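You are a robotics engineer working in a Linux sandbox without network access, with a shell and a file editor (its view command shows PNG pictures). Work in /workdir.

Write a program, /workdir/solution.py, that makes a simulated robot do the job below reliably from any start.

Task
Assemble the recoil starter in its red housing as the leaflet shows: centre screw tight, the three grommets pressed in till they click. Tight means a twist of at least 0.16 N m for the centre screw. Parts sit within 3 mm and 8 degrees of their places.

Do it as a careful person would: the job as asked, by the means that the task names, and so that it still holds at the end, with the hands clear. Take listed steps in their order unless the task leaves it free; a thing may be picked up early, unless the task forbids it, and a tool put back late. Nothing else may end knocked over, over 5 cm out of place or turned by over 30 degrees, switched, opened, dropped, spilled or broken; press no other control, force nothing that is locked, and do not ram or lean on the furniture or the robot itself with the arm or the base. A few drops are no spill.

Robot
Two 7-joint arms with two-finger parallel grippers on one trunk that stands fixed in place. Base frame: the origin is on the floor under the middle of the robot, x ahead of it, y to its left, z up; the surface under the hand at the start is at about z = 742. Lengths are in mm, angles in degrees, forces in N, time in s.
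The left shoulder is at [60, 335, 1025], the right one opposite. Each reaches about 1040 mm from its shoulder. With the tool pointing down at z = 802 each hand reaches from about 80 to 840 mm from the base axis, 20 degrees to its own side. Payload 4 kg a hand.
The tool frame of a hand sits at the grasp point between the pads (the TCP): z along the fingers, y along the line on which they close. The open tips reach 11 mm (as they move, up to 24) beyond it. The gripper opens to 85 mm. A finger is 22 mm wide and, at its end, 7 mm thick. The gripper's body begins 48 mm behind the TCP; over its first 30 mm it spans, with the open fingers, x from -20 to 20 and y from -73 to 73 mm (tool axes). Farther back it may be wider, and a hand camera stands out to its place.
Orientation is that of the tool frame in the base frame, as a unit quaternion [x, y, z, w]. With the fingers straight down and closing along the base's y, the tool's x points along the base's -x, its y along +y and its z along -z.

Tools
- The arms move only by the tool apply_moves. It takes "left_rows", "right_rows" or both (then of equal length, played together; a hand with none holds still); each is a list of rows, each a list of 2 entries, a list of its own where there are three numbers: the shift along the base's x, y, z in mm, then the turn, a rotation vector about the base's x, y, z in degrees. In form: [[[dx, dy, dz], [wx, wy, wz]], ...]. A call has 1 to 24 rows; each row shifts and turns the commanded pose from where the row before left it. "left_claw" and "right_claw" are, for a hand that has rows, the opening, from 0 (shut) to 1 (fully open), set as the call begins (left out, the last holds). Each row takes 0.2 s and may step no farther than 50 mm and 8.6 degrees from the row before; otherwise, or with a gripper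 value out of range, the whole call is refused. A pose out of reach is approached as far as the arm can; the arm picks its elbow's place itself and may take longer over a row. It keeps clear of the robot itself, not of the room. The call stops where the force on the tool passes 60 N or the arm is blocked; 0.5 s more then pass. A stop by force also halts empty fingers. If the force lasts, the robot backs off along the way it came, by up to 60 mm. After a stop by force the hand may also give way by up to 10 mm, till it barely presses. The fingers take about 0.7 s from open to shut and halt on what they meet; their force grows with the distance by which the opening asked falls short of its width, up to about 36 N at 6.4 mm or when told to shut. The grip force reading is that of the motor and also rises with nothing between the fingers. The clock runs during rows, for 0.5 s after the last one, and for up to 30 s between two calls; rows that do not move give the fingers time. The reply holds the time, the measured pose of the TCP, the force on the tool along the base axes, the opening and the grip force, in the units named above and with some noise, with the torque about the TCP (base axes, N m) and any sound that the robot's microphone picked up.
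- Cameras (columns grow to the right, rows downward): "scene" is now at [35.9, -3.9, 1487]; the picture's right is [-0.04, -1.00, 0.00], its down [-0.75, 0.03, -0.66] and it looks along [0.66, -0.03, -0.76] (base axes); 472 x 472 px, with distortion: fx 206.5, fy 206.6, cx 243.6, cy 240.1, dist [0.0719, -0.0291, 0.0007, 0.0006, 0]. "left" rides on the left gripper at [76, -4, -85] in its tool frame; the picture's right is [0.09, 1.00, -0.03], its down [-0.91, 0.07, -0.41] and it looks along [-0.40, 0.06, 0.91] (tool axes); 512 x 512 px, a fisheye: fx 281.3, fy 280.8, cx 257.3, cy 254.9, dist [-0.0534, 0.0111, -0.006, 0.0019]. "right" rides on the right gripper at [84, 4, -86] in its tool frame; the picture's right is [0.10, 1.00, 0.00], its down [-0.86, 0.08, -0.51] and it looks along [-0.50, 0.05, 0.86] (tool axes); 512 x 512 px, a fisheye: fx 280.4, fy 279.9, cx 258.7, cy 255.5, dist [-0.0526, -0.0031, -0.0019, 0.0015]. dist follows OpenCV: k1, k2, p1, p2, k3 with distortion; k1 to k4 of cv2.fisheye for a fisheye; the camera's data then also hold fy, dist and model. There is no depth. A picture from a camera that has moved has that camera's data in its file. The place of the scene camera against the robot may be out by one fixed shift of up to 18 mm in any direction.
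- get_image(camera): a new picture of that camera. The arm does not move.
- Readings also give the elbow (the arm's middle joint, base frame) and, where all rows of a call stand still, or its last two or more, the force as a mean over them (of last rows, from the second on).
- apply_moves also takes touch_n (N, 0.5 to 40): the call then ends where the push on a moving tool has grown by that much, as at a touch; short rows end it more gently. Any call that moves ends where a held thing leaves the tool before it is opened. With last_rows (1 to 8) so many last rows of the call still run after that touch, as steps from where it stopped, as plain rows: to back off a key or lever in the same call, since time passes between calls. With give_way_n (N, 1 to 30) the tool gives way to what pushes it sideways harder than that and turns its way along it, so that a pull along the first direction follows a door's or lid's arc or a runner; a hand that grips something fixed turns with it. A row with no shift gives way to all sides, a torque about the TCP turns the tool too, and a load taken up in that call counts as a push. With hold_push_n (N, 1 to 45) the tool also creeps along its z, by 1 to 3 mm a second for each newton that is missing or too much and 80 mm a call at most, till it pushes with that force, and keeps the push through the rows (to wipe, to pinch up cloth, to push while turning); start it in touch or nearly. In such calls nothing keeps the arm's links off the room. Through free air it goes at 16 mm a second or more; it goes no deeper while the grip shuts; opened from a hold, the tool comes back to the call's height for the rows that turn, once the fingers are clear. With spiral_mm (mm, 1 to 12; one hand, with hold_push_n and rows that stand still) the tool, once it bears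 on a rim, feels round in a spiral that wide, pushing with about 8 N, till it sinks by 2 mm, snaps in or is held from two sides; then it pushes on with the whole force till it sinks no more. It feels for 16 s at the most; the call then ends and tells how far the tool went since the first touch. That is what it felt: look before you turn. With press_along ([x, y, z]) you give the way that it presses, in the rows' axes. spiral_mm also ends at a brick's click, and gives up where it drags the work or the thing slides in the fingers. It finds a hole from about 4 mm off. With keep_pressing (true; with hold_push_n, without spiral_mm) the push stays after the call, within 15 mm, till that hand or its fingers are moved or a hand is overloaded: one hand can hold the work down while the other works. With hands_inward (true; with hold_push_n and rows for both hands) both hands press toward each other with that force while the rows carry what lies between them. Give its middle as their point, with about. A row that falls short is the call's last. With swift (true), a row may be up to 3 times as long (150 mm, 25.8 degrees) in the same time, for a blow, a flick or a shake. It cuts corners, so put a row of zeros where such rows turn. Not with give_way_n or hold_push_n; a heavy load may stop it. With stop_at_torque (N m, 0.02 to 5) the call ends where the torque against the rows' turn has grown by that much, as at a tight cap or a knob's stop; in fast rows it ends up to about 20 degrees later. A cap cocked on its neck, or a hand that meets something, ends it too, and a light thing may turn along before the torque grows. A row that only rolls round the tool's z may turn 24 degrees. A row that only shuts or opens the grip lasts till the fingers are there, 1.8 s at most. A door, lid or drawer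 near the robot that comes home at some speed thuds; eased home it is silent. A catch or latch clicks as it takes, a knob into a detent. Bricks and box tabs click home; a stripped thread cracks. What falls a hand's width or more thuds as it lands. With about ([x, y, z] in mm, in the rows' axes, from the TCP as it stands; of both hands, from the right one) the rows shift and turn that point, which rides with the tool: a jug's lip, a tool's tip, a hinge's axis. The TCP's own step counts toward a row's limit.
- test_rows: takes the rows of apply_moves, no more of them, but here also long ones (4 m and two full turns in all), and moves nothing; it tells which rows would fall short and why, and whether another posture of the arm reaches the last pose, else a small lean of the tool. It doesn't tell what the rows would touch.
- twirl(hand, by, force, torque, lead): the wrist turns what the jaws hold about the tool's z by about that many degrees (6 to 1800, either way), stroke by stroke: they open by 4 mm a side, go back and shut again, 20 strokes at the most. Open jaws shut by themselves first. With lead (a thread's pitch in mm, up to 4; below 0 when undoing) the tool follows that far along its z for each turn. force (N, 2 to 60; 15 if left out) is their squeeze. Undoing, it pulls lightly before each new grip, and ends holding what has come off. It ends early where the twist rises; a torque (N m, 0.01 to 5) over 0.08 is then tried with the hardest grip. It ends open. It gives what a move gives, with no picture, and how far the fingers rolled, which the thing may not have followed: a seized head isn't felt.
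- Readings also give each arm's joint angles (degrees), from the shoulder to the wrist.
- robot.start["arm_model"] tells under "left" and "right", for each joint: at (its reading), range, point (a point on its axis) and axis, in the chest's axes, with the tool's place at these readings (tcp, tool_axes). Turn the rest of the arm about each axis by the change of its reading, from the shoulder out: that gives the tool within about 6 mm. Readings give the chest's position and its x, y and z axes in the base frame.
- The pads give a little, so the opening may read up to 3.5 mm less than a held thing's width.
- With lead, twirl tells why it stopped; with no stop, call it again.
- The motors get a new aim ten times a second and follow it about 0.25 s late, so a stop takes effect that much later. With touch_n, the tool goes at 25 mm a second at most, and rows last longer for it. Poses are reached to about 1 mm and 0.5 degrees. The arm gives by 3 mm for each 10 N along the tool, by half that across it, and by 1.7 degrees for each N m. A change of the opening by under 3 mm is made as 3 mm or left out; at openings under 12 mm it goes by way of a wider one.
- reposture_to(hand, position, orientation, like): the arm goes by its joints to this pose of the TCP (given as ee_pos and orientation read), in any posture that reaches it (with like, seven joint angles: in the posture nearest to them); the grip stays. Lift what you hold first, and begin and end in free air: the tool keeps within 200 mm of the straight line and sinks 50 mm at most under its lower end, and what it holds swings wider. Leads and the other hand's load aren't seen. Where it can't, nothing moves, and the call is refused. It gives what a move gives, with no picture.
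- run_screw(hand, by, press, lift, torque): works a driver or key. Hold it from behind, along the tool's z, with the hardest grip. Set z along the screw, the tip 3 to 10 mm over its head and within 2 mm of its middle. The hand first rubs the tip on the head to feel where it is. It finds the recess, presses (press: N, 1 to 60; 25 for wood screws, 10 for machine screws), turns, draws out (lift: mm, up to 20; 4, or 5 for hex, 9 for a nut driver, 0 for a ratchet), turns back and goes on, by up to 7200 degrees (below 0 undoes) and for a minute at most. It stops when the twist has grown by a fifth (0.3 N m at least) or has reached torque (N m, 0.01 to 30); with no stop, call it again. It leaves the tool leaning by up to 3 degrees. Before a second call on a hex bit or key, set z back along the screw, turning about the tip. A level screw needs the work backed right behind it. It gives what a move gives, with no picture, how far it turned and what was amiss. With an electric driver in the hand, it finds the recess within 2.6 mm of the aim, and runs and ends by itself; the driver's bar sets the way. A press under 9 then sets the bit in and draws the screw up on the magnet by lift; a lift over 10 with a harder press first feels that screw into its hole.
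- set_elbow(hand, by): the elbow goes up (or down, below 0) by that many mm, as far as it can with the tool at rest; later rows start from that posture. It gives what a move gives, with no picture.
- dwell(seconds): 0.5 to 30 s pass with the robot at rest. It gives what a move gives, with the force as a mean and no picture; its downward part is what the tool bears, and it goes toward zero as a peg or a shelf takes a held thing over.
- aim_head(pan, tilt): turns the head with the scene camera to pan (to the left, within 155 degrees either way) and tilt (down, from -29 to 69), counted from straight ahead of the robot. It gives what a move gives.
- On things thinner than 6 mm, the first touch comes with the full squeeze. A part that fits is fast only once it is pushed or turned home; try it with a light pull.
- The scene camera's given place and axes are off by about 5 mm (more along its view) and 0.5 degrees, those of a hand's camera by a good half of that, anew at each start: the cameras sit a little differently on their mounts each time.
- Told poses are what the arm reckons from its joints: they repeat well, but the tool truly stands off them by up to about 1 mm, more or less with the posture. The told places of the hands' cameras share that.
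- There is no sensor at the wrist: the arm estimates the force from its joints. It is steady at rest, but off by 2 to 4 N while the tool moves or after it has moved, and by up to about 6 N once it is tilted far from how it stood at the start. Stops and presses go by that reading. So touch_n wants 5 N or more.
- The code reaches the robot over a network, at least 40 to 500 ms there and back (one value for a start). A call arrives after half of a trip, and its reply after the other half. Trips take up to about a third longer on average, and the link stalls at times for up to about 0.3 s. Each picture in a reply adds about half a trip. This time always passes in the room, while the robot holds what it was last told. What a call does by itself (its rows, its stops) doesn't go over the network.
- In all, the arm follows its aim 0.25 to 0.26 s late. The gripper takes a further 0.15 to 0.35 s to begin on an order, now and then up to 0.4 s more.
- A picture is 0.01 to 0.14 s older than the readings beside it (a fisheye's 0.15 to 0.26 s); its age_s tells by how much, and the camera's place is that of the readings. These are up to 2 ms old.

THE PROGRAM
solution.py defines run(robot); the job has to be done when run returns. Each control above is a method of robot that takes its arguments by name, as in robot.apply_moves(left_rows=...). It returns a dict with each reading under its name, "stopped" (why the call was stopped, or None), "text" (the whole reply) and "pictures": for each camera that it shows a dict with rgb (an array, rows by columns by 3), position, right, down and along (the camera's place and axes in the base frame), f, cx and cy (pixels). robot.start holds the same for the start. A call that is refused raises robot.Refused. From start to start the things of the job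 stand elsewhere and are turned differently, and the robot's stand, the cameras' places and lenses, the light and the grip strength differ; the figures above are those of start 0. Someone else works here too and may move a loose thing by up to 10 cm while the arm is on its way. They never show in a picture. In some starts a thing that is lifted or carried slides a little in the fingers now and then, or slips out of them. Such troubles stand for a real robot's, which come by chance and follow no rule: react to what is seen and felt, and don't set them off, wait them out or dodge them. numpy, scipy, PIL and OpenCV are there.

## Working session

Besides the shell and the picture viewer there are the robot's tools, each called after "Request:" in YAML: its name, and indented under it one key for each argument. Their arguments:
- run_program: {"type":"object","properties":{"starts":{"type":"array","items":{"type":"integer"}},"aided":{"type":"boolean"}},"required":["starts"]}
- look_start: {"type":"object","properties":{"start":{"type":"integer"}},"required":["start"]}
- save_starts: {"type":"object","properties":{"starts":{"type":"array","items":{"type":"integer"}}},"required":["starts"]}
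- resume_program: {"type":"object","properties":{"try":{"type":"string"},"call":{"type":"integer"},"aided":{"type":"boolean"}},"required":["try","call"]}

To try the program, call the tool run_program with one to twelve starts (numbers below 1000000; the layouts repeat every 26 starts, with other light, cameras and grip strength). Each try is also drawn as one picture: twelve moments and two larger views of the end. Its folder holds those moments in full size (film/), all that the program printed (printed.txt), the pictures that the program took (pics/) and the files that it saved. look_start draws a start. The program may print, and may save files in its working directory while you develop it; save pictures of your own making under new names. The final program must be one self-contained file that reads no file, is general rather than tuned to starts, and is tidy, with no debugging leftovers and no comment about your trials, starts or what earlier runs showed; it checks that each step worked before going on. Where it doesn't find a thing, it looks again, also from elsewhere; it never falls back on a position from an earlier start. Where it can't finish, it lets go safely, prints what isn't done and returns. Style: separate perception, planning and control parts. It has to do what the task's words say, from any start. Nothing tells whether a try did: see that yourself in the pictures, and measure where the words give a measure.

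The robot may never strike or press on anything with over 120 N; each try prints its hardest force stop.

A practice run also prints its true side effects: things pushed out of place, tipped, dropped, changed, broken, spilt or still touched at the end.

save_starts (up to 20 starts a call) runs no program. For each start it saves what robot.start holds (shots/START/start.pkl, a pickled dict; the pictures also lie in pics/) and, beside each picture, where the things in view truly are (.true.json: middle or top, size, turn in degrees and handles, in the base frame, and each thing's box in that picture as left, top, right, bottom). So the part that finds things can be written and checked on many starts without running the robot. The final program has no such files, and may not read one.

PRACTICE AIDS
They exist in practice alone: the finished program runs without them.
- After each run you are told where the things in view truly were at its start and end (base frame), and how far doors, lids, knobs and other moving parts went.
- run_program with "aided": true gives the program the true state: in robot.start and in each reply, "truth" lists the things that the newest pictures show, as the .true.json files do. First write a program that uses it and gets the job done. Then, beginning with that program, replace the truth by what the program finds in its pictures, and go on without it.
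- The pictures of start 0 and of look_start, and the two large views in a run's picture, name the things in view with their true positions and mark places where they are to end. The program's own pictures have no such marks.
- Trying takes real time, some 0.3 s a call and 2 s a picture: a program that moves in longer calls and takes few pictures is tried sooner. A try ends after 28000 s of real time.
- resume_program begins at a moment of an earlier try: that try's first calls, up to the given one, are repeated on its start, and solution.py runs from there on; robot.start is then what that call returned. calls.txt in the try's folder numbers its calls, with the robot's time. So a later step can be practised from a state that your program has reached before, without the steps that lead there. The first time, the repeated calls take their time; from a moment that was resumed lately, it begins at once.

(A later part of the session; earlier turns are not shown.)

Request:
run_program:
  starts: [53,2]
  aided: true

```text
start 53: the program ran to its end; ended at 319 s after 155 calls; force stops 0; side effects: none; picture: runs/007_start53/film.png
truly, at the start (base frame, mm): red starter housing middle [540.0, 53.0, 762.0], turned -114.0 degrees; spring cassette middle [534.0, 364.0, 745.0], turned -40.0 degrees; starter shim middle [590.0, -65.0, 756.0], turned -86.0 degrees; white rope pulley middle [619.0, 250.0, 752.0], turned -99.0 degrees; black pawl middle [681.0, -50.0, 753.0], turned 9.0 degrees; black pawl middle [638.0, -84.0, 753.0], turned -15.0 degrees; friction spring middle [609.0, -111.0, 753.0], turned -121.0 degrees; gold friction plate middle [489.0, 195.0, 744.0], turned -75.0 degrees; centre screw middle [676.0, -101.0, 757.0], turned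 -84.0 degrees; rubber grommet middle [523.0, -65.0, 758.0], turned -87.0 degrees; rubber grommet middle [509.0, -123.0, 757.0], turned -107.0 degrees; rubber grommet middle [542.0, -141.0, 757.0], turned -82.0 degrees; new filter middle [492.0, 475.0, 764.0], turned -56.0 degrees; scrap tray middle [657.0, 447.0, 755.0], turned -80.0 degrees; cross screwdriver middle [726.0, 45.0, 754.0], turned -74.0 degrees; orange ring nut middle [619.0, -321.0, 750.0], turned -37.0 degrees
truly, at the end (base frame, mm): red starter housing middle [540.0, 53.0, 762.0], turned -114.0 degrees; spring cassette middle [534.0, 364.0, 745.0], turned -40.0 degrees; starter shim middle [590.0, -65.0, 756.0], turned -86.0 degrees; white rope pulley middle [619.0, 250.0, 752.0], turned -99.0 degrees; black pawl middle [681.0, -50.0, 753.0], turned 9.0 degrees; black pawl middle [638.0, -84.0, 753.0], turned -15.0 degrees; friction spring middle [609.0, -111.0, 753.0], turned -121.0 degrees; gold friction plate middle [489.0, 195.0, 744.0], turned -75.0 degrees; centre screw middle [676.0, -101.0, 757.0], turned -84.0 degrees; rubber grommet middle [523.0, -65.0, 758.0], turned -87.0 degrees; rubber grommet middle [509.0, -123.0, 757.0], turned -107.0 degrees; rubber grommet middle [542.0, -141.0, 757.0], turned -82.0 degrees; cross screwdriver middle [726.0, 45.0, 754.0], turned -74.0 degrees; recoil starter leaflet middle [888.0, 105.0, 882.0], turned -85.0 degrees; new filter middle [492.0, 475.0, 764.0], turned -56.0 degrees; grey hose tail middle [724.0, -323.0, 762.0], turned -121.0 degrees
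[560, 30, 850] 87.6503161940783
plain [0.44 0.31 0.63] [0.19 0.78 0.32 0.68 0.54 0.5  0.51]
dither [0.65 0.41 0.62] [0.96 0.5  0.6  0.63 0.42 0.85 1.13]
dither+down [0.46 0.36 0.77] [0.4  0.36 0.62 0.81 0.48 0.53 0.75]
repeat [0.27 0.34 0.38] [0.39 0.87 0.3  0.35 0.13 0.29 0.31]
repeat_end [0.47 0.31 0.42] [0.7  0.72 0.72 0.43 0.45 0.13 0.52]
nudge [0.48 0.46 0.66] [0.42 0.76 0.47 0.97 0.48 0.74 0.59]
[690, 0, 830] -10.371927610157172
plain [ 9.78  5.7  14.74] [ 0.26  0.73 12.01 13.37 12.67 14.58 14.13]
dither [10.24  6.   14.24] [ 0.95  0.64 12.7  12.99 15.05 14.49 14.75]
dither+down [10.31  5.95 14.04] [ 0.92  0.78 13.05 13.35 14.8  14.63 14.43]
repeat [0.96 0.55 1.06] [0.72 0.1  1.43 0.49 2.36 0.4  0.12]
repeat_end [1.2  0.4  1.11] [0.46 0.37 0.84 0.72 3.08 0.25 0.2 ]
nudge [ 0.16  0.42 14.29] [0.3  0.24 0.51 0.35 0.28 0.43 0.77]

start 2: the program ran to its end; ended at 304 s after 155 calls; force stops 0; side effects: none; picture: runs/007_start2/film.png
truly, at the start (base frame, mm): red starter housing middle [578.0, -19.0, 760.0], turned -71.0 degrees; spring cassette middle [466.0, 165.0, 743.0], turned -63.0 degrees; starter shim middle [598.0, -140.0, 756.0], turned -94.0 degrees; white rope pulley middle [645.0, 183.0, 750.0], turned -89.0 degrees; black pawl middle [663.0, -120.0, 751.0], turned 7.0 degrees; black pawl middle [634.0, -118.0, 751.0], turned -4.0 degrees; friction spring middle [578.0, -185.0, 751.0], turned -103.0 degrees; gold friction plate middle [474.0, 255.0, 742.0], turned -79.0 degrees; centre screw middle [640.0, -213.0, 755.0], turned -77.0 degrees; rubber grommet middle [526.0, -118.0, 756.0], turned -94.0 degrees; rubber grommet middle [503.0, -138.0, 755.0], turned -100.0 degrees; rubber grommet middle [494.0, -198.0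, 755.0], turned -76.0 degrees; orange ring nut middle [531.0, -347.0, 748.0], turned -38.0 degrees; red neck ring middle [568.0, -478.0, 741.0]; iron impeller middle [478.0, -498.0, 750.0], turned -72.0 degrees; grey hose tail middle [678.0, -474.0, 759.0], turned -140.0 degrees
truly, at the end (base frame, mm): red starter housing middle [578.0, -19.0, 760.0], turned -71.0 degrees; spring cassette middle [466.0, 165.0, 743.0], turned -63.0 degrees; starter shim middle [598.0, -140.0, 756.0], turned -94.0 degrees; white rope pulley middle [645.0, 183.0, 750.0], turned -89.0 degrees; black pawl middle [663.0, -120.0, 751.0], turned 7.0 degrees; black pawl middle [634.0, -118.0, 751.0], turned -4.0 degrees; friction spring middle [578.0, -185.0, 751.0], turned -103.0 degrees; gold friction plate middle [474.0, 255.0, 742.0], turned -79.0 degrees; centre screw middle [640.0, -213.0, 755.0], turned -77.0 degrees; rubber grommet middle [526.0, -118.0, 756.0], turned -94.0 degrees; rubber grommet middle [503.0, -138.0, 755.0], turned -100.0 degrees; rubber grommet middle [494.0, -198.0, 755.0], turned -76.0 degrees; cross screwdriver middle [770.0, -13.0, 753.0], turned -95.0 degrees; recoil starter leaflet middle [919.0, 54.0, 874.0], turned -96.0 degrees; new filter middle [607.0, 427.0, 764.0], turned -48.0 degrees; orange ring nut middle [531.0, -347.0, 748.0], turned -38.0 degrees
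[560, 30, 850] 87.40946273722614
plain [0.83 0.98 0.33] [1.05 0.69 1.18 1.27 1.21 1.6  1.71]
dither [0.88 0.91 0.31] [1.09 0.69 0.91 0.78 1.11 1.94 1.78]
dither+down [1.01 0.78 0.46] [0.99 1.32 1.31 0.7  0.83 1.76 1.65]
repeat [0.28 0.35 0.56] [0.31 0.33 0.69 0.5  0.61 0.09 0.28]
repeat_end [0.29 0.38 0.37] [0.66 0.29 0.21 0.81 0.44 0.45 0.04]
nudge [0.41 0.44 0.26] [0.61 0.14 0.57 0.79 0.5  0.87 0.43]
[690, 0, 830] -10.635140815335262
plain [ 8.89  4.92 13.87] [ 2.09  1.05 11.49 12.09 12.09 12.63 11.6 ]
dither [ 9.23  5.05 13.92] [ 1.39  0.69 12.   12.02 13.5  12.05 12.52]
dither+down [ 9.08  4.96 13.74] [ 1.1   1.44 11.97 11.66 12.7  12.13 12.6 ]
repeat [0.72 0.42 0.55] [0.38 0.58 0.75 0.22 1.71 0.47 0.83]
repeat_end [0.92 0.38 0.42] [0.69 0.28 0.82 0.2  2.14 0.58 0.84]
nudge [ 0.45  0.39 13.75] [0.51 0.54 0.81 0.41 0.4  0.55 0.81]
```

```bash
cd /workdir && ls -la . src dev runs shots | head -120 && cat mk.sh && wc -l src/*.py dev/*.py
```

```text
.:
total 68
drwxr-xr-x  8 agent agent  4096 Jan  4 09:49 .
drwxr-xr-x 22 root  root   4096 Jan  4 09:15 ..
drwxr-xr-x  2 agent agent  4096 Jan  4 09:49 dev
-rwxr-xr-x  1 agent agent   176 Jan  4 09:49 mk.sh
drwxr-xr-x  2 agent agent  4096 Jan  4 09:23 pics
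drwxr-xr-x  8 agent agent  4096 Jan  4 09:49 runs
drwxr-xr-x 35 agent agent  4096 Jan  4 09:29 shots
-rw-r--r--  1 agent agent 30825 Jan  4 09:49 solution.py
drwxr-xr-x  2 agent agent  4096 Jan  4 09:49 src
drwxr-xr-x  3 agent agent  4096 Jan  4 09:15 start0

dev:
total 120
drwxr-xr-x 2 agent agent  4096 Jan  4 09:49 .
drwxr-xr-x 8 agent agent  4096 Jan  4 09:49 ..
-rw-r--r-- 1 agent agent  1126 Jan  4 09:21 base.py
-rw-r--r-- 1 agent agent 28723 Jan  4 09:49 core.py
-rw-r--r-- 1 agent agent   597 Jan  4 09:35 crop.py
-rw-r--r-- 1 agent agent   689 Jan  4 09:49 dbg.py
-rw-r--r-- 1 agent agent  4336 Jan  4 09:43 efit.py
-rw-r--r-- 1 agent agent  1413 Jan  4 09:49 exp1.py
-rw-r--r-- 1 agent agent  2209 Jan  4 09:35 geo.py
-rw-r--r-- 1 agent agent   718 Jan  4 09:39 h53.pkl
-rw-r--r-- 1 agent agent  1461 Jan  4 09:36 m1.py
-rw-r--r-- 1 agent agent   829 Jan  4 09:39 m2.py
-rw-r--r-- 1 agent agent   779 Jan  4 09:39 m3.py
-rw-r--r-- 1 agent agent  1520 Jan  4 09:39 m4.py
-rw-r--r-- 1 agent agent  2293 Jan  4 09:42 m5.py
-rw-r--r-- 1 agent agent  2094 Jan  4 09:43 m6.py
-rw-r--r-- 1 agent agent   931 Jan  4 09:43 m7.py
-rw-r--r-- 1 agent agent   251 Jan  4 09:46 m8.py
-rw-r--r-- 1 agent agent  2395 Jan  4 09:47 m9.py
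-rw-r--r-- 1 agent agent   666 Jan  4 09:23 mont.py
-rw-r--r-- 1 agent agent   797 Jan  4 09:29 t2.py
-rw-r--r-- 1 agent agent   458 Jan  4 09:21 truth.py

runs:
total 32
drwxr-xr-x 8 agent agent 4096 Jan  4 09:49 .
drwxr-xr-x 8 agent agent 4096 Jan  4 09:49 ..
drwxr-xr-x 3 agent agent 4096 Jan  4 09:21 002_start1
drwxr-xr-x 4 agent agent 4096 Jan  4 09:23 003_start0
drwxr-xr-x 4 agent agent 4096 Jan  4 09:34 005_start53
drwxr-xr-x 4 agent agent 4096 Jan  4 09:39 006_start53
drwxr-xr-x 4 agent agent 4096 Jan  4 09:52 007_start2
drwxr-xr-x 4 agent agent 4096 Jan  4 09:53 007_start53

shots:
total 140
drwxr-xr-x 35 agent agent 4096 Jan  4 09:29 .
drwxr-xr-x  8 agent agent 4096 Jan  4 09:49 ..
drwxr-xr-x  3 agent agent 4096 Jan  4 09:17 0
drwxr-xr-x  3 agent agent 4096 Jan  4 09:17 1
drwxr-xr-x  3 agent agent 4096 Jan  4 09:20 10
drwxr-xr-x  3 agent agent 4096 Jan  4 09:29 104
drwxr-xr-x  3 agent agent 4096 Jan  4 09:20 11
drwxr-xr-x  3 agent agent 4096 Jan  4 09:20 12
drwxr-xr-x  3 agent agent 4096 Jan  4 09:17 2
drwxr-xr-x  3 agent agent 4096 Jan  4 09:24 26
drwxr-xr-x  3 agent agent 4096 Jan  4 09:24 27
drwxr-xr-x  3 agent agent 4096 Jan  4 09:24 28
drwxr-xr-x  3 agent agent 4096 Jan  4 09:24 29
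drwxr-xr-x  3 agent agent 4096 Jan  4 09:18 3
drwxr-xr-x  3 agent agent 4096 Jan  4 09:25 30
drwxr-xr-x  3 agent agent 4096 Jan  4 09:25 31
drwxr-xr-x  3 agent agent 4096 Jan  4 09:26 32
drwxr-xr-x  3 agent agent 4096 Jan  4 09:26 33
drwxr-xr-x  3 agent agent 4096 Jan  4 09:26 34
drwxr-xr-x  3 agent agent 4096 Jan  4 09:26 35
drwxr-xr-x  3 agent agent 4096 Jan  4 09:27 36
drwxr-xr-x  3 agent agent 4096 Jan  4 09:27 37
drwxr-xr-x  3 agent agent 4096 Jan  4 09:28 38
drwxr-xr-x  3 agent agent 4096 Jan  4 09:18 4
drwxr-xr-x  3 agent agent 4096 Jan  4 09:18 5
drwxr-xr-x  3 agent agent 4096 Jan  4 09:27 52
drwxr-xr-x  3 agent agent 4096 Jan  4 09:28 53
drwxr-xr-x  3 agent agent 4096 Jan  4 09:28 54
drwxr-xr-x  3 agent agent 4096 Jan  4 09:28 55
drwxr-xr-x  3 agent agent 4096 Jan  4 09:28 56
drwxr-xr-x  3 agent agent 4096 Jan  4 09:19 6
drwxr-xr-x  3 agent agent 4096 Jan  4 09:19 7
drwxr-xr-x  3 agent agent 4096 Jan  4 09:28 78
drwxr-xr-x  3 agent agent 4096 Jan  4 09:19 8
drwxr-xr-x  3 agent agent 4096 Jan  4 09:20 9

src:
total 44
drwxr-xr-x 2 agent agent  4096 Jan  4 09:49 .
drwxr-xr-x 8 agent agent  4096 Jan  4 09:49 ..
-rw-r--r-- 1 agent agent 12461 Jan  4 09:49 10_geometry.py
-rw-r--r-- 1 agent agent 10837 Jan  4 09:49 20_vision.py
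-rw-r--r-- 1 agent agent  2443 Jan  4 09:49 30_planning.py
-rw-r--r-- 1 agent agent  2982 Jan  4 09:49 40_control.py
#!/bin/bash
# usage: mk.sh [extra files]  -> joins the sources into solution.py
cat /workdir/src/*.py "$@" > /workdir/solution.py; cat /workdir/src/*.py > /workdir/dev/core.py
  305 src/10_geometry.py
  207 src/20_vision.py
   59 src/30_planning.py
   69 src/40_control.py
   24 dev/base.py
  640 dev/core.py
   11 dev/crop.py
   19 dev/dbg.py
   83 dev/efit.py
   25 dev/exp1.py
   43 dev/geo.py
   23 dev/m1.py
   14 dev/m2.py
   14 dev/m3.py
   24 dev/m4.py
   38 dev/m5.py
   30 dev/m6.py
   12 dev/m7.py
    7 dev/m8.py
   31 dev/m9.py
   14 dev/mont.py
   17 dev/t2.py
   12 dev/truth.py
 1721 total
```

```bash
cd /workdir && cat src/10_geometry.py src/20_vision.py
```

```text
"""Assemble the recoil starter in its red housing.

Lengths are in mm, angles in degrees and forces in N.  A pose is a 4 x 4 matrix
that takes a thing's own frame to the robot's base frame.
"""
from dataclasses import dataclass, replace
from functools import cached_property, lru_cache
from itertools import product

import cv2
import numpy as np
from numpy.lib.stride_tricks import sliding_window_view
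from numpy.linalg import inv, norm
from scipy.spatial.transform import Rotation

# =============================================================================
# Geometry
# =============================================================================

X, Y, Z = np.eye(3)


def turn(vector):
    return Rotation.from_rotvec(vector, degrees=True).as_matrix()


def turn_vector(rotation):
    return Rotation.from_matrix(rotation[:3, :3]).as_rotvec(degrees=True)


def pose(position=(0, 0, 0), rotation=np.eye(3)):
    result = np.eye(4)
    result[:3, :3], result[:3, 3] = rotation, position
    return result


def shifted(frame, shift):
    return pose(shift) @ frame


def transform(frame, points):
    return np.asarray(points, float) @ frame[:3, :3].T + frame[:3, 3]


def unit(vectors):
    return vectors / (norm(vectors, axis=-1, keepdims=True) + 1e-12)


def bearing(angle):
    angle = np.radians(angle)
    return np.stack([np.cos(angle), np.sin(angle), np.zeros_like(angle)], -1)


def azimuth(vector):
    return np.degrees(np.arctan2(vector[1], vector[0]))


def wrap(angle, period=360):
    return (angle + period / 2) % period - period / 2


def angle_between(a, b):
    return np.degrees(np.arctan2(norm(np.cross(a, b)), np.dot(a, b)))


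def swing(a, b):
    """The shortest turn, as a vector, that takes direction a to direction b."""
    return unit(np.cross(a, b)) * angle_between(a, b)


class Tube:
    """An upright cylinder or ring; a gap cuts the ring open on its -y side."""

    def __init__(self, inner, outer, bottom, top, at=(0, 0), bevel=0.0, gap=0.0):
        self.inner, self.outer, self.bottom, self.top = inner, outer, bottom, top
        self.at, self.bevel, self.gap = np.array([at[0], at[1], 0.0]), bevel, gap

    def contains(self, points):
        x, y, z = np.moveaxis(points - self.at, -1, 0)
        radius = np.hypot(x, y)
        return ((radius >= self.inner) & (radius < self.outer) & (z > self.bottom)
                & (z < self.top) & ((y > 0) | (abs(x) >= self.gap)))

    def blocks(self, points, rays):
        near, far = slab(points, rays, self.bottom, self.top)
        start, along = (points - self.at)[:, :2], rays[:, :2]
        closest = np.clip(-(start * along).sum(1) / ((along ** 2).sum(1) + 1e-12), near, far)
        least, first, last = (norm(start + t[:, None] * along, axis=1) for t in (closest, near, far))
        return (near < far) & (least < self.outer - 0.05) & (np.maximum(first, last) > self.inner + 0.05)

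    def edges(self):
        """Yields points, tangents, the normals of the two faces that meet, and the bevel."""
        for radius, side, bevel in ((self.outer, 1, self.bevel), (self.inner, -1, 0)):
            if radius > 0:
                count = int(np.clip(radius * 5, 16, 96))
                angles = (np.arange(count) + 0.5) * 360 / count
                for height, up in ((self.top, 1), (self.bottom, -1)):
                    yield (self.at + radius * bearing(angles) + height * Z, bearing(angles + 90),
                           side * bearing(angles), up * Z, bevel)

    def flanks(self, eye):
        """The two lines that bound the cylinder as seen from the eye."""
        distance = norm((eye - self.at)[:2])
        heights = np.arange(self.bottom + 1.5, self.top - 1, 1.2)
        if distance < self.outer + 0.25 * abs(eye[2] - self.top):
            return np.zeros((0, 3))
        spread = np.degrees(np.arccos(self.outer / distance)) * np.array([1, -1])
        feet = self.at + self.outer * bearing(azimuth(eye - self.at) + spread)
        return (feet[:, None] + heights[:, None] * Z).reshape(-1, 3)


class Prism:
    """An upright convex prism, with its corners counter-clockwise."""

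    def __init__(self, corners, bottom, top, bevel=0.0):
        self.corners = np.array([(x, y, 0.0) for x, y in corners])
        self.bottom, self.top, self.bevel = bottom, top, bevel
        self.sides = np.roll(self.corners, -1, 0) - self.corners
        self.normals = unit(np.cross(self.sides, Z))
        self.offsets = (self.normals * self.corners).sum(1)

    def contains(self, points):
        height = points[..., 2]
        return (points @ self.normals.T < self.offsets).all(-1) & (height > self.bottom) & (height < self.top)

    def blocks(self, points, rays):
        near, far = slab(points, rays, self.bottom, self.top)
        rate = rays @ self.normals.T + 1e-12
        crossing = (self.offsets - 0.05 - points @ self.normals.T) / rate
        return (np.maximum(near, np.where(rate < 0, crossing, -np.inf).max(1))
                < np.minimum(far, np.where(rate > 0, crossing, np.inf).min(1)))

    def edges(self):
        for corner, side, normal in zip(self.corners, self.sides, self.normals):
            count = int(np.clip(norm(side) / 1.1, 1, 48))
            steps = (np.arange(count)[:, None] + 1) / (count + 1)
            for height, up in ((self.top, 1), (self.bottom, -1)):
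                yield corner + steps * side + height * Z, np.tile(unit(side), (count, 1)), normal, up * Z, self.bevel

    def flanks(self, eye):
        """The upright edges between a face that looks at the eye and one that does not."""
        facing = self.normals @ eye > self.offsets + 0.2 * abs(eye[2] - self.top)
        feet = self.corners[facing != np.roll(facing, 1)]
        return (feet[:, None] + np.arange(self.bottom + 1.5, self.top - 1, 1.5)[:, None] * Z).reshape(-1, 3)


def slab(points, rays, bottom, top):
    """The stretch of each ray that lies between two heights."""
    crossing = (np.array([[bottom + 0.05], [top - 0.05]]) - points[:, 2]) / (rays[:, 2] + 1e-12)
    return np.maximum(crossing.min(0), 0), crossing.max(0)


def box(x, y, z, bevel=0.0):
    (x0, x1), (y0, y1) = sorted(x), sorted(y)
    return Prism([(x0, y0), (x1, y0), (x1, y1), (x0, y1)], *z, bevel)


class Shape:
    """A union of solids, with sample points on the edges that the union keeps."""

    def __init__(self, name, *solids):
        self.name, self.solids = name, solids
        self.height = max(solid.top for solid in solids)

    @cached_property
    def edges(self):
        """Rows of the sharp edge's point, the point on its bevel, and the tangent."""
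        rows = []
        for solid in self.solids:
            for points, tangents, out, up, bevel in solid.edges():
                filled = sum(self.contains(points + 0.15 * (a * out + b * up)).astype(int)
                             for a, b in product((1, -1), (1, -1)))
                drawn = points - (filled == 1)[:, None] * bevel / 2 * (out + up)
                rows.append(np.stack([points, drawn, tangents], 1)[filled % 2 == 1])
        return np.concatenate(rows)

    @cached_property
    def radius(self):
        return norm(self.edges[:, 0, :2], axis=1).max()

    def contains(self, points):
        return np.any([solid.contains(points) for solid in self.solids], 0)

    def hides(self, points, eye):
        rays = unit(eye - points)
        return np.any([solid.blocks(points, rays) for solid in self.solids], 0)

    def outline(self, eye):
        """Points and tangents of the edges that can be seen from the eye."""
        flanks = np.concatenate([solid.flanks(eye) for solid in self.solids])
        rows = np.concatenate([self.edges, np.stack([flanks, flanks, np.tile(Z, (len(flanks), 1))], 1)])
        rows = rows[~self.hides(rows[:, 0], eye)]
        return rows[:, 1], rows[:, 2]


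@dataclass(frozen=True, eq=False)
class Body:
    """A shape at a pose and scale; support tells how well the pictures bear it out."""
    shape: Shape
    frame: np.ndarray
    scale: float = 1.0
    support: float = 0.0

    def point(self, local):
        return transform(self.frame, np.asarray(local, float) * self.scale)

    def local(self, points):
        return (points - self.frame[:3, 3]) @ self.frame[:3, :3] / self.scale

    def at(self, frame):
        return replace(self, frame=frame)

    @property
    def position(self):
        return self.frame[:3, 3]

    @property
    def axis(self):
        return self.frame[:3, 2]

    @property
    def middle(self):
        return self.point(Z * self.shape.height / 2)

    @property
    def yaw(self):
        return azimuth(self.frame[:3, 0])

    @property
    def tilt(self):
        return angle_between(self.axis, Z)

    @property
    def cloud(self):
        return self.point(self.shape.edges[:, 0])


# The parts at their nominal size.  The whole kit shares one scale, which is measured.
EARS = [62 * bearing(angle) for angle in (90, 210, 330)]
PIN = 19.6
HOUSING = Shape("housing", Tube(51.9, 55, 0, 28), Tube(0, 51.9, 0, 4), Tube(29.6, 32.8, 4, 8, gap=3.6),
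                Tube(3.2, 8, 4, 44, bevel=0.8), Tube(3.2, 5.1, 44, 46, bevel=0.5),
                *(Tube(4.4, 7.75, 20, 28, at=ear) for ear in EARS))
CASSETTE = Shape("spring cassette", Tube(27.5, 29, 0, 11), Tube(9.7, 27.5, 0, 10), Tube(8.5, 9.7, 0, 10.7),
                 box((-2.8, 2.8), (-34.9, -28.5), (0, 11)))
SHIM = Shape("shim", Tube(8.55, 15, 0, 1.6))
PULLEY = Shape("rope pulley", Tube(8.4, 48, 0, 9.9), Tube(8.4, 28, 9.9, 19),
               *(solid for s in (1, -1) for solid in (
                   Tube(0, 2.45, 19, 26, at=(s * PIN, 0), bevel=1.0),
                   box((s * 12.7, s * 14.8), (s * 8, s * 14), (19, 23)),
                   box((s * 24.3, s * 26.4), (s * 6.5, s * 10.9), (19, 23)))))
PAWL = Shape("pawl", Tube(2.95, 5.3, 0, 7.5, bevel=0.4),
             Prism([(-3.5, 3), (3.5, 3), (3.5, 18.1), (-3.5, 14.3)], 0, 7.5, bevel=0.3))
SPRING = Shape("friction spring", Tube(9.2, 10.7, 0, 8, bevel=0.4))
PLATE = Shape("friction plate", Tube(25.4, 27, 0, 9, bevel=0.3), Tube(5.6, 25.4, 0, 2))
SCREW = Shape("centre screw", Tube(0, 2.9, 0, 11.2, bevel=0.6), Tube(0, 8.5, 11.2, 12.1),
              Tube(0, 5, 12.1, 16, bevel=1.0))
GROMMET = Shape("grommet", Tube(2.1, 3.75, 0, 8, bevel=0.6), Tube(2.1, 6.5, 8, 16, bevel=0.8))
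TRAY = Shape("tray", box((-59, 59), (-109, 109), (0, 10)), box((-53, 53), (-80.5, -58.5), (10, 19)),
             box((24, 46), (69, 91), (10, 26)), box((-49, -10), (2.4, 8.2), (10, 18)))


def tip_reach(width):
    """How far the fingertips reach beyond the TCP at this opening."""
    return np.sqrt(57.15 ** 2 - (width / 2 - 5.9) ** 2) - 32.9


def hand_boxes(width):
    """Centres and half sizes, in the tool frame, of boxes that hold the hand's +y half."""
    inner, tip = width / 2, tip_reach(width)
    spans = np.array([[(-11, 11), (inner, inner + 7.5), (tip - 37.5, tip)],
                      [(-8, 8), (inner + 6, inner + 13.5), (tip - 40, tip - 9)],
                      [(-20, 20), (inner + 1, inner + 33), (tip - 70, tip - 37)],
                      [(-38, 38), (-1, 64), (-80, -46)]])
    return spans.mean(2), (spans[..., 1] - spans[..., 0]) / 2


@lru_cache(maxsize=None)
def hand_shape(width):
    centres, halves = hand_boxes(width)
    return Shape("hand", *(box(*zip(centre * (1, side, 1) - half, centre * (1, side, 1) + half))
                           for centre, half in zip(centres, halves + 0.5) for side in (1, -1)))


class Pads:
    """The edges of the finger pads that a hand's own camera sees, in the tool frame."""
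    height = 0.0

    def __init__(self, width):
        inner, tip = width / 2, tip_reach(width)
        lines = [((-11, inner, tip - 32), (-11, inner, tip - 5), 14),
                 ((-7, inner, tip), (7, inner, tip), 10),
                 ((11, inner + 1, tip - 3.3), (11, inner + 6, tip - 3.3), 6),
                 ((11, inner + 1.5, tip - 35), (11, inner + 1.5, tip - 5), 14),
                 ((11, inner + 6.5, tip - 35), (11, inner + 6.5, tip - 5), 14),
                 ((11, inner + 2.5, tip - 37.5), (11, inner + 5.5, tip - 37.5), 6)]
        points = np.concatenate([np.linspace(a, b, n) for a, b, n in lines])
        tangents = np.concatenate([np.tile(unit(np.subtract(b, a)), (n, 1)) for a, b, n in lines])
        self.points = np.concatenate([points, points * (1, -1, 1)])
        self.tangents = np.concatenate([tangents, tangents])

    def outline(self, eye):
        return self.points, self.tangents


# =============================================================================
# Perception: cameras, and fitting shapes to the edges in their pictures
# =============================================================================

MARGIN = 64


class View:
    """One fisheye picture with the pose of its camera and of the hand that carries it."""

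    def __init__(self, picture, camera, tool, width):
        self.rgb = picture["rgb"]
        self.focal = np.array([picture["f"], picture.get("fy", picture["f"])])
        self.centre = np.array([picture["cx"], picture["cy"]])
        self.distortion = np.append(np.asarray(picture["dist"], float)[3::-1], 1)
        self.camera, self.tool, self.width = camera, tool, width
        self.hand = Body(hand_shape(round(width * 2) / 2), tool)
        self.directions = {}

    @property
    def eye(self):
        return self.camera[:3, 3]

    @cached_property
    def smooth(self):
        return cv2.GaussianBlur(self.rgb.astype(np.float32), (0, 0), 0.6)

    def project(self, points):
        local = (points - self.eye) @ self.camera[:3, :3]
        radius = norm(local[..., :2], axis=-1) + 1e-9
        angle = np.minimum(np.arctan2(radius, local[..., 2]), 1.5)
        bent = angle * np.polyval(self.distortion, angle ** 2)
        return local[..., :2] * (bent / radius)[..., None] * self.focal + self.centre

    def on_plane(self, pixels, height):
        """Where the rays through these pixels meet a level plane."""
        flat = (np.asarray(pixels, float) - self.centre) / self.focal
        angle = bent = norm(flat, axis=-1, keepdims=True)
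        for _ in range(8):
            angle = bent / np.polyval(self.distortion, angle ** 2)
        rays = np.concatenate([unit(flat) * np.sin(angle), np.cos(angle)], -1) @ self.camera[:3, :3].T
        return self.eye + rays * (height - self.eye[2]) / rays[..., 2:]

    def inside(self, pixels):
        size = np.array(self.rgb.shape[1::-1])
        return (((pixels > 5) & (pixels < size - 6)).all(-1)
                & (norm(pixels - size / 2, axis=-1) < 0.53 * size[0]))

    def sees(self, points, others=()):
        seen = self.inside(self.project(points))
        for other in (self.hand, *others):
            seen &= ~other.shape.hides(other.local(points), other.local(self.eye))
        return seen

    def outline(self, body, others=()):
        """The body's visible edge samples: points, pixels and normals in the picture."""
        local, tangents = body.shape.outline(body.local(self.eye))
        points = body.point(local)
        if not isinstance(body.shape, Pads):
            seen = self.sees(points, others)
            points, tangents = points[seen], tangents[seen]
        pixels = self.project(points)
        along = unit(self.project(points + 0.1 * tangents @ body.frame[:3, :3].T) - pixels)
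        return points, pixels, along[:, ::-1] * (1, -1)

    def colours(self, pixels):
        grid = np.asarray(pixels, np.float32).reshape(len(pixels), -1, 2)
        values = cv2.remap(self.smooth, grid, None, cv2.INTER_CUBIC, borderMode=cv2.BORDER_REPLICATE)
        return values.reshape(*np.shape(pixels)[:-1], 3)

    def nearest_edges(self, pixels, normals, reach):
        """For each sample, the offset along its normal to the likeliest edge, and a weight."""
        steps = np.arange(-reach - 1, reach + 1.01, 0.5)
        lines = pixels[:, None] + normals[:, None] * steps[:, None]
        along = (normals[:, ::-1] * (1, -1))[:, None]
        profile = sum(self.colours(lines + k * along) for k in (-1, 0, 1)) / 3
        slope = norm(profile[:, 2:] - profile[:, :-2], axis=2)
        before, middle, after = slope[:, :-2], slope[:, 1:-1], slope[:, 2:]
        steps = steps[2:-2]
        merit = ((middle >= before) & (middle > after)) * np.sqrt(middle) * np.exp(-(steps / reach) ** 2)
        pick = np.arange(len(pixels)), merit.argmax(1)
        fine = 0.25 * (before - after)[pick] / np.minimum((before - 2 * middle + after)[pick], -1e-6)
        weight = np.clip((middle[pick] - 3) / 10, 0, 1) * (merit[pick] > 0)
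        return np.where(weight > 0, steps[pick[1]] + fine, 0), weight

    def edge_directions(self, blur):
        """A padded complex picture: twice the gradient's angle, with its strength up to 1."""
        if blur not in self.directions:
            soft = cv2.GaussianBlur(np.log(self.rgb.astype(np.float32) + 25), (0, 0), blur)
            gradient = (cv2.Sobel(soft, -1, 1, 0) + 1j * cv2.Sobel(soft, -1, 0, 1)) * blur / 8
            field = (gradient ** 2).sum(2) / ((abs(gradient) ** 2).sum(2) + 0.06 ** 2)
            self.directions[blur] = np.pad(field.astype(np.complex64), MARGIN)
        return self.directions[blur]

    def match(self, body, reach, blur, others=()):
        """How well the body's outline matches for each shift of up to reach pixels."""
        _, pixels, normals = self.outline(body, others)
        if len(pixels) < 12:
            return np.zeros((2 * reach + 1,) * 2)
        keep = np.linspace(0, len(pixels) - 1, min(len(pixels), 160)).astype(int)
        columns, rows = (np.round(pixels[keep]).astype(int) + MARGIN - reach).T
        windows = sliding_window_view(self.edge_directions(blur), (2 * reach + 1,) * 2)[rows, columns]
        weights = ((normals[keep] @ (1, -1j)) ** 2).astype(np.complex64)
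        share = len(pixels) / len(body.shape.outline(body.local(self.eye))[0])
        return np.tensordot(weights, windows, 1).real / len(keep) * min(1, share / 0.6)


def support(view, body, others=()):
    """The share of the body's visible outline that lies on an edge of the picture."""
    _, pixels, normals = view.outline(body, others)
    if len(pixels) < 8:
        return 0.0
    offset, weight = view.nearest_edges(pixels, normals, 1.5)
    columns, rows = (np.round(pixels).astype(int) + MARGIN).T
    aligned = (view.edge_directions(1.0)[rows, columns] * (normals @ (1, -1j)) ** 2)
    return float(np.mean(weight * (abs(offset) < 1) * (abs(np.angle(aligned)) < 0.9)))


def fit(views, body, spread, axes=np.eye(3), reaches=(4, 3, 2, 1.5, 1.5), others=(), start=None):
    """Moves the body till its outline lies on the pictures' edges.

    spread tells how far the body may be off: along and about the three axes, and in
    percent of its scale.  A zero holds that freedom fixed.
    """
    spread = np.append(spread, np.zeros(7 - len(spread)))
    basis = np.eye(7)
    basis[:3, :3] = basis[3:6, 3:6] = axes
    basis = (basis * spread)[:, spread > 0]
    prior, body = body, start or body
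    for reach in reaches:
        middle, slopes, offsets, weights = body.middle, [], [], []
        for view in views:
            points, pixels, normals = view.outline(body, others)
            if len(points) < 8:
                continue
            pull = np.stack([((view.project(points + 0.1 * e) - pixels) * normals).sum(1) * 10
                             for e in (X, Y, Z)], 1)
            lever = points - middle
            slopes.append(np.column_stack([pull, np.radians(np.cross(lever, pull)), (lever * pull).sum(1) / 100]))
            offset, weight = view.nearest_edges(pixels, normals, reach)
            offsets.append(offset)
            weights.append(weight)
        if not slopes:
            return replace(body, support=0.0)
        slopes, offsets, weights = np.concatenate(slopes) @ basis, np.concatenate(offsets), np.concatenate(weights)
        drift = np.linalg.pinv(basis) @ np.r_[middle - prior.middle, turn_vector(body.frame @ inv(prior.frame)),
                                              100 * np.log(body.scale / prior.scale)]
        step = np.zeros(len(drift))
        for _ in range(5):
            trust = weights / (1 + ((offsets - slopes @ step) / (0.3 * reach)) ** 2)
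            step = np.linalg.solve(slopes.T * trust @ slopes + np.eye(len(step)), slopes.T @ (trust * offsets) - drift)
        step = basis @ step
        growth, rotation = np.exp(step[6] / 100), turn(step[3:6])
        position = middle + step[:3] + growth * rotation @ (body.position - middle)
        body = Body(body.shape, pose(position, rotation @ body.frame[:3, :3]), body.scale * growth)
    return replace(body, support=np.mean([support(view, body, others) for view in views]))


def slide(view, body, reach, blur=1.0, others=()):
    """Slides the body, at its height, to the best match within reach pixels."""
    scores = view.match(body, reach, blur, others)
    row, column = np.unravel_index(scores.argmax(), scores.shape)
    top = body.point(Z * body.shape.height * 0.75)
    target = view.on_plane(view.project(top) + (column - reach, row - reach), top[2])
    return replace(body, frame=shifted(body.frame, target - top), support=scores.max())


def distinct(bodies, distance, count):
    """The best supported bodies that lie apart from each other."""
    kept = []
    for body in sorted(bodies, key=lambda b: -b.support):
        if len(kept) < count and all(norm((body.middle - other.middle)[:2]) > distance for other in kept):
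            kept.append(body)
    return kept


def search(view, guesses, centre, radius, count, blur=1.0, others=()):
    """The best places within the radius for any of the guesses, which are bodies over the origin."""
    reach, found = 20, []
    rows, columns = np.mgrid[reach:view.rgb.shape[0]:2 * reach - 4, reach:view.rgb.shape[1]:2 * reach - 4]
    tiles = np.stack([columns, rows], -1).reshape(-1, 2)
    spots = view.on_plane(tiles[view.inside(tiles)], guesses[0].middle[2])
    spots = spots[norm((spots - view.eye)[:, :2], axis=1) < 1.5 * (view.eye[2] - spots[:, 2])]
    slack = norm(spots - view.eye, axis=1) * 1.5 * reach / view.focal[0]
    for spot in spots[norm((spots - centre)[:, :2], axis=1) < radius + slack]:
        for guess in guesses:
            found.append(slide(view, guess.at(shifted(guess.frame, spot * (1, 1, 0))), reach, blur, others))
    found = [body for body in found if norm((body.middle - centre)[:2]) < radius]
    return [slide(view, body, 4, blur, others) for body in distinct(found, 6, count)]


def calibrate(views):
    """The shift and turn, in the tool frame, by which the told camera sees its own pads displaced."""
    errors, weights = [], []
    for view in views:
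        pads = Body(Pads(view.width), view.tool)
        ray = unit(pads.position - view.eye)
        starts = [slide(view, pads.at(shifted(pads.frame, depth * ray)), 22) for depth in np.arange(-8, 8.1, 1.0)]
        seen = fit([view], pads, (4, 4, 4, 0.3, 0.3, 0.3), start=max(starts, key=lambda b: b.support),
                   reaches=(3, 2, 1.5, 1.5, 1.5))
        error = inv(view.tool) @ seen.frame
        errors.append(np.r_[error[:3, 3], turn_vector(error)])
        weights.append(seen.support ** 6 + 1e-9)
    error = np.average(errors, 0, weights)
    return pose(error[:3], turn(error[3:])), errors, weights
```

```bash
cd /workdir && cat src/30_planning.py src/40_control.py dev/dbg.py dev/exp1.py
```

```text
# =============================================================================
# Planning: what an arm reaches, and how the fingers keep clear of things
# =============================================================================

DOWN = np.diag([-1.0, 1.0, -1.0])


def attitude(yaw, pitch=0.0):
    """A tool's rotation: fingers down, pitched away from the camera's side, and yawed."""
    return turn(Z * yaw) @ turn(-Y * pitch) @ DOWN


def blend(a, b, share):
    rotation = turn(share * turn_vector(b @ inv(a))) @ a[:3, :3]
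    return pose(a[:3, 3] + share * (b - a)[:3, 3], rotation)


def separation(a, b):
    """Distance between two poses, with a degree counted as a millimetre."""
    return np.hypot(norm((a - b)[:3, 3]), norm(turn_vector(a @ inv(b))))


class Reach:
    """How far one arm stretches and how far its wrist rolls."""

    def __init__(self, start, side):
        model = start["arm_model"][side]
        joints = np.array(model["point"])
        self.shoulder = joints[1] + start["chest position"]
        self.span = norm(joints[3] - joints[1]) + norm(joints[5] - joints[3]) - 14
        self.hand_length = norm(model["tcp"] - joints[5])
        self.sense = 1 if side == "left" else -1

    def spare(self, tool):
        """How much farther the wrist could go from the shoulder."""
        return self.span - norm(transform(tool, -Z * self.hand_length) - self.shoulder)

    def split(self, tool):
        """The tool's lean, and its yaw counted without passing the wrist's stop."""
        lean = swing(-Z, tool[:3, 2])
        yaw = azimuth(turn(-lean) @ -tool[:3, 0])
        middle = azimuth(tool[:3, 3] - self.shoulder) + self.sense * 145
        return lean, middle + wrap(yaw - middle)

    def roll(self, tool):
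        """How far the wrist is rolled from where the camera faces the shoulder."""
        return self.sense * (self.split(tool)[1] - azimuth(tool[:3, 3] - self.shoulder))

    def allows(self, tool):
        return self.spare(tool) > 0 and -10 < self.roll(tool) < 300

    def path(self, a, b, step):
        (lean_a, yaw_a), (lean_b, yaw_b) = self.split(a), self.split(b)
        shift = (b - a)[:3, 3]
        count = int(max(norm(shift) / step, (abs(yaw_b - yaw_a) + norm(lean_b - lean_a)) / 8.4)) + 1
        return [pose(a[:3, 3] + t * shift, turn(lean_a + t * (lean_b - lean_a)) @ attitude(yaw_a + t * (yaw_b - yaw_a)))
                for t in np.arange(1, count + 1) / count]


# =============================================================================
# Control
# =============================================================================

STILL = [[0, 0, 0], [0, 0, 0]]
FULL_OPENING = 85.0


class Trouble(Exception):
    """Something did not go as planned."""


class Arm:
    """One arm with its hand and camera.  aim is the commanded pose, tool the measured one."""

    def __init__(self, robot, side):
        self.robot, self.side = robot, side
        self.reach = Reach(robot.start, side)
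        self.read(robot.start)
        self.aim = self.tool
        self.mounts = []
        self.correction = np.eye(4)

    def read(self, reply):
        self.reply = reply
        self.tool = pose(reply[self.side + "_ee_pos"],
                         Rotation.from_quat(reply[self.side + "_orientation"]).as_matrix())
        self.width = reply[self.side + "_width"]
        self.force = np.array(reply[self.side + "_contact_force"])
        self.torque = np.array(reply[self.side + "_wrist_torque"])

    def play(self, frames, opening=None, **options):
        """Runs through these commanded poses, one a row.  Tells whether the move was stopped."""
        if opening is not None:
            options[self.side + "_claw"] = float(np.clip(opening / FULL_OPENING, 0, 1))
        for first in range(0, len(frames), 24):
            chunk = [self.aim, *frames[first:first + 24]]
            rows = [[(b - a)[:3, 3].tolist(), turn_vector(b @ inv(a)).tolist()] for a, b in zip(chunk, chunk[1:])]
            self.read(self.robot.apply_moves(**{self.side + "_rows": rows}, **options))
            self.aim = chunk[-1]
            if self.reply["stopped"]:
                passed = [blend(a, b, t) for a, b in zip(chunk, chunk[1:]) for t in np.linspace(0, 1, 21)]
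                self.aim = min(passed, key=lambda frame: separation(frame, self.tool))
                if separation(self.aim, self.tool) > 3:
                    self.aim = self.tool
                return True
        return False

    def move(self, *targets, step=40.0, rest=0, opening=None, **options):
        frames = [self.aim]
        for target in targets:
            frames += self.reach.path(frames[-1], target, step)
        return self.play(frames[1:] + frames[-1:] * rest, opening, **options)

    def wait(self, rows=3, opening=None):
        self.play([self.aim] * rows, opening)

    def look(self):
        picture = self.robot.get_image(camera=self.side)["pictures"][self.side]
        axes = np.array([picture["right"], picture["down"], picture["along"]], float).T
        told = pose(picture["position"], Rotation.from_matrix(axes).as_matrix())
        self.mounts.append(inv(self.tool) @ told)
        mount = np.mean(self.mounts, 0)
        mount = pose(mount[:3, 3], Rotation.from_matrix(mount[:3, :3]).as_matrix())
        tool = told @ inv(mount)
        self.mount = self.correction @ mount
        return View(picture, tool @ self.mount, tool, self.width)



# ---- development wrapper ----
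import pickle as _pk, json as _js
class _Rec:
    def __init__(s,robot): s._r=robot; s.start=robot.start; s.Refused=robot.Refused; s.log=[('start',{},robot.start)]
    def __getattr__(s,n):
        f=getattr(s._r,n)
        def g(**kw):
            r=f(**kw); s.log.append((n,kw,r)); return r
        return g
_run=run
def run(robot):
    rec=_Rec(robot); np.set_printoptions(precision=2,suppress=True,linewidth=200)
    try: _run(rec)
    finally:
        for n,kw,r in rec.log:
            for p in r.get('pictures',{}).values():
                if 'rgb' in p: p['png']=cv2.imencode('.png',p.pop('rgb'))[1]
        _pk.dump(rec.log,open('log.pkl','wb'))
def run(robot):
    L,R=Arm(robot,'left'),Arm(robot,'right')
    rng=np.random.default_rng(0)
    L.move(pose([420,380,1000],attitude(0)))
    for base in ([560,30,850],[690,0,830]):
      res={k:[] for k in 'plain dither dither+down repeat repeat_end nudge'.split()}
      for k in range(7):
        T=pose(np.array(base)+rng.uniform(-15,15,3),attitude(rng.uniform(-120,20)))
        err=lambda T:(transform(R.tool,Z*28)-transform(T,Z*28))
        R.move(shifted(T,rng.uniform(-30,30,3)*[1,1,0]+Z*30))
        R.move(shifted(T,Z*10)); R.move(T,step=2,rest=2); res['plain'].append(err(T)); e=err(T)
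        A=shifted(T,-e); R.move(shifted(A,Z*6),A,step=2,rest=2); res['repeat'].append(err(T))
        R.move(shifted(A,-Z*4),step=2,rest=2); res['repeat_end'].append(err(shifted(T,-Z*4)))
        fr=[]
        for i in range(16):
            a=2.2*(1-i/16); d=bearing(i*90.)*a+Z*a*np.cos(i*np.pi/2+.8)
            fr.append(shifted(T,d))
        R.play(fr+[T]*3); res['dither'].append(err(T))
        R.move(shifted(T,-Z*4),step=2,rest=2); res['dither+down'].append(err(shifted(T,-Z*4)))
        for j in range(1,5):
            e=err(shifted(T,-Z*(2+2*j)))*[1,1,0]
            R.move(shifted(R.aim,-Z*2-e*.8),step=2,rest=1)
        res['nudge'].append(err(shifted(T,-Z*12)))
      print(base,R.reach.spare(T))
      for k,v in res.items(): print(k,np.sqrt(np.mean(np.square(v),0)),norm(np.array(v)[:,:2],axis=1))
```

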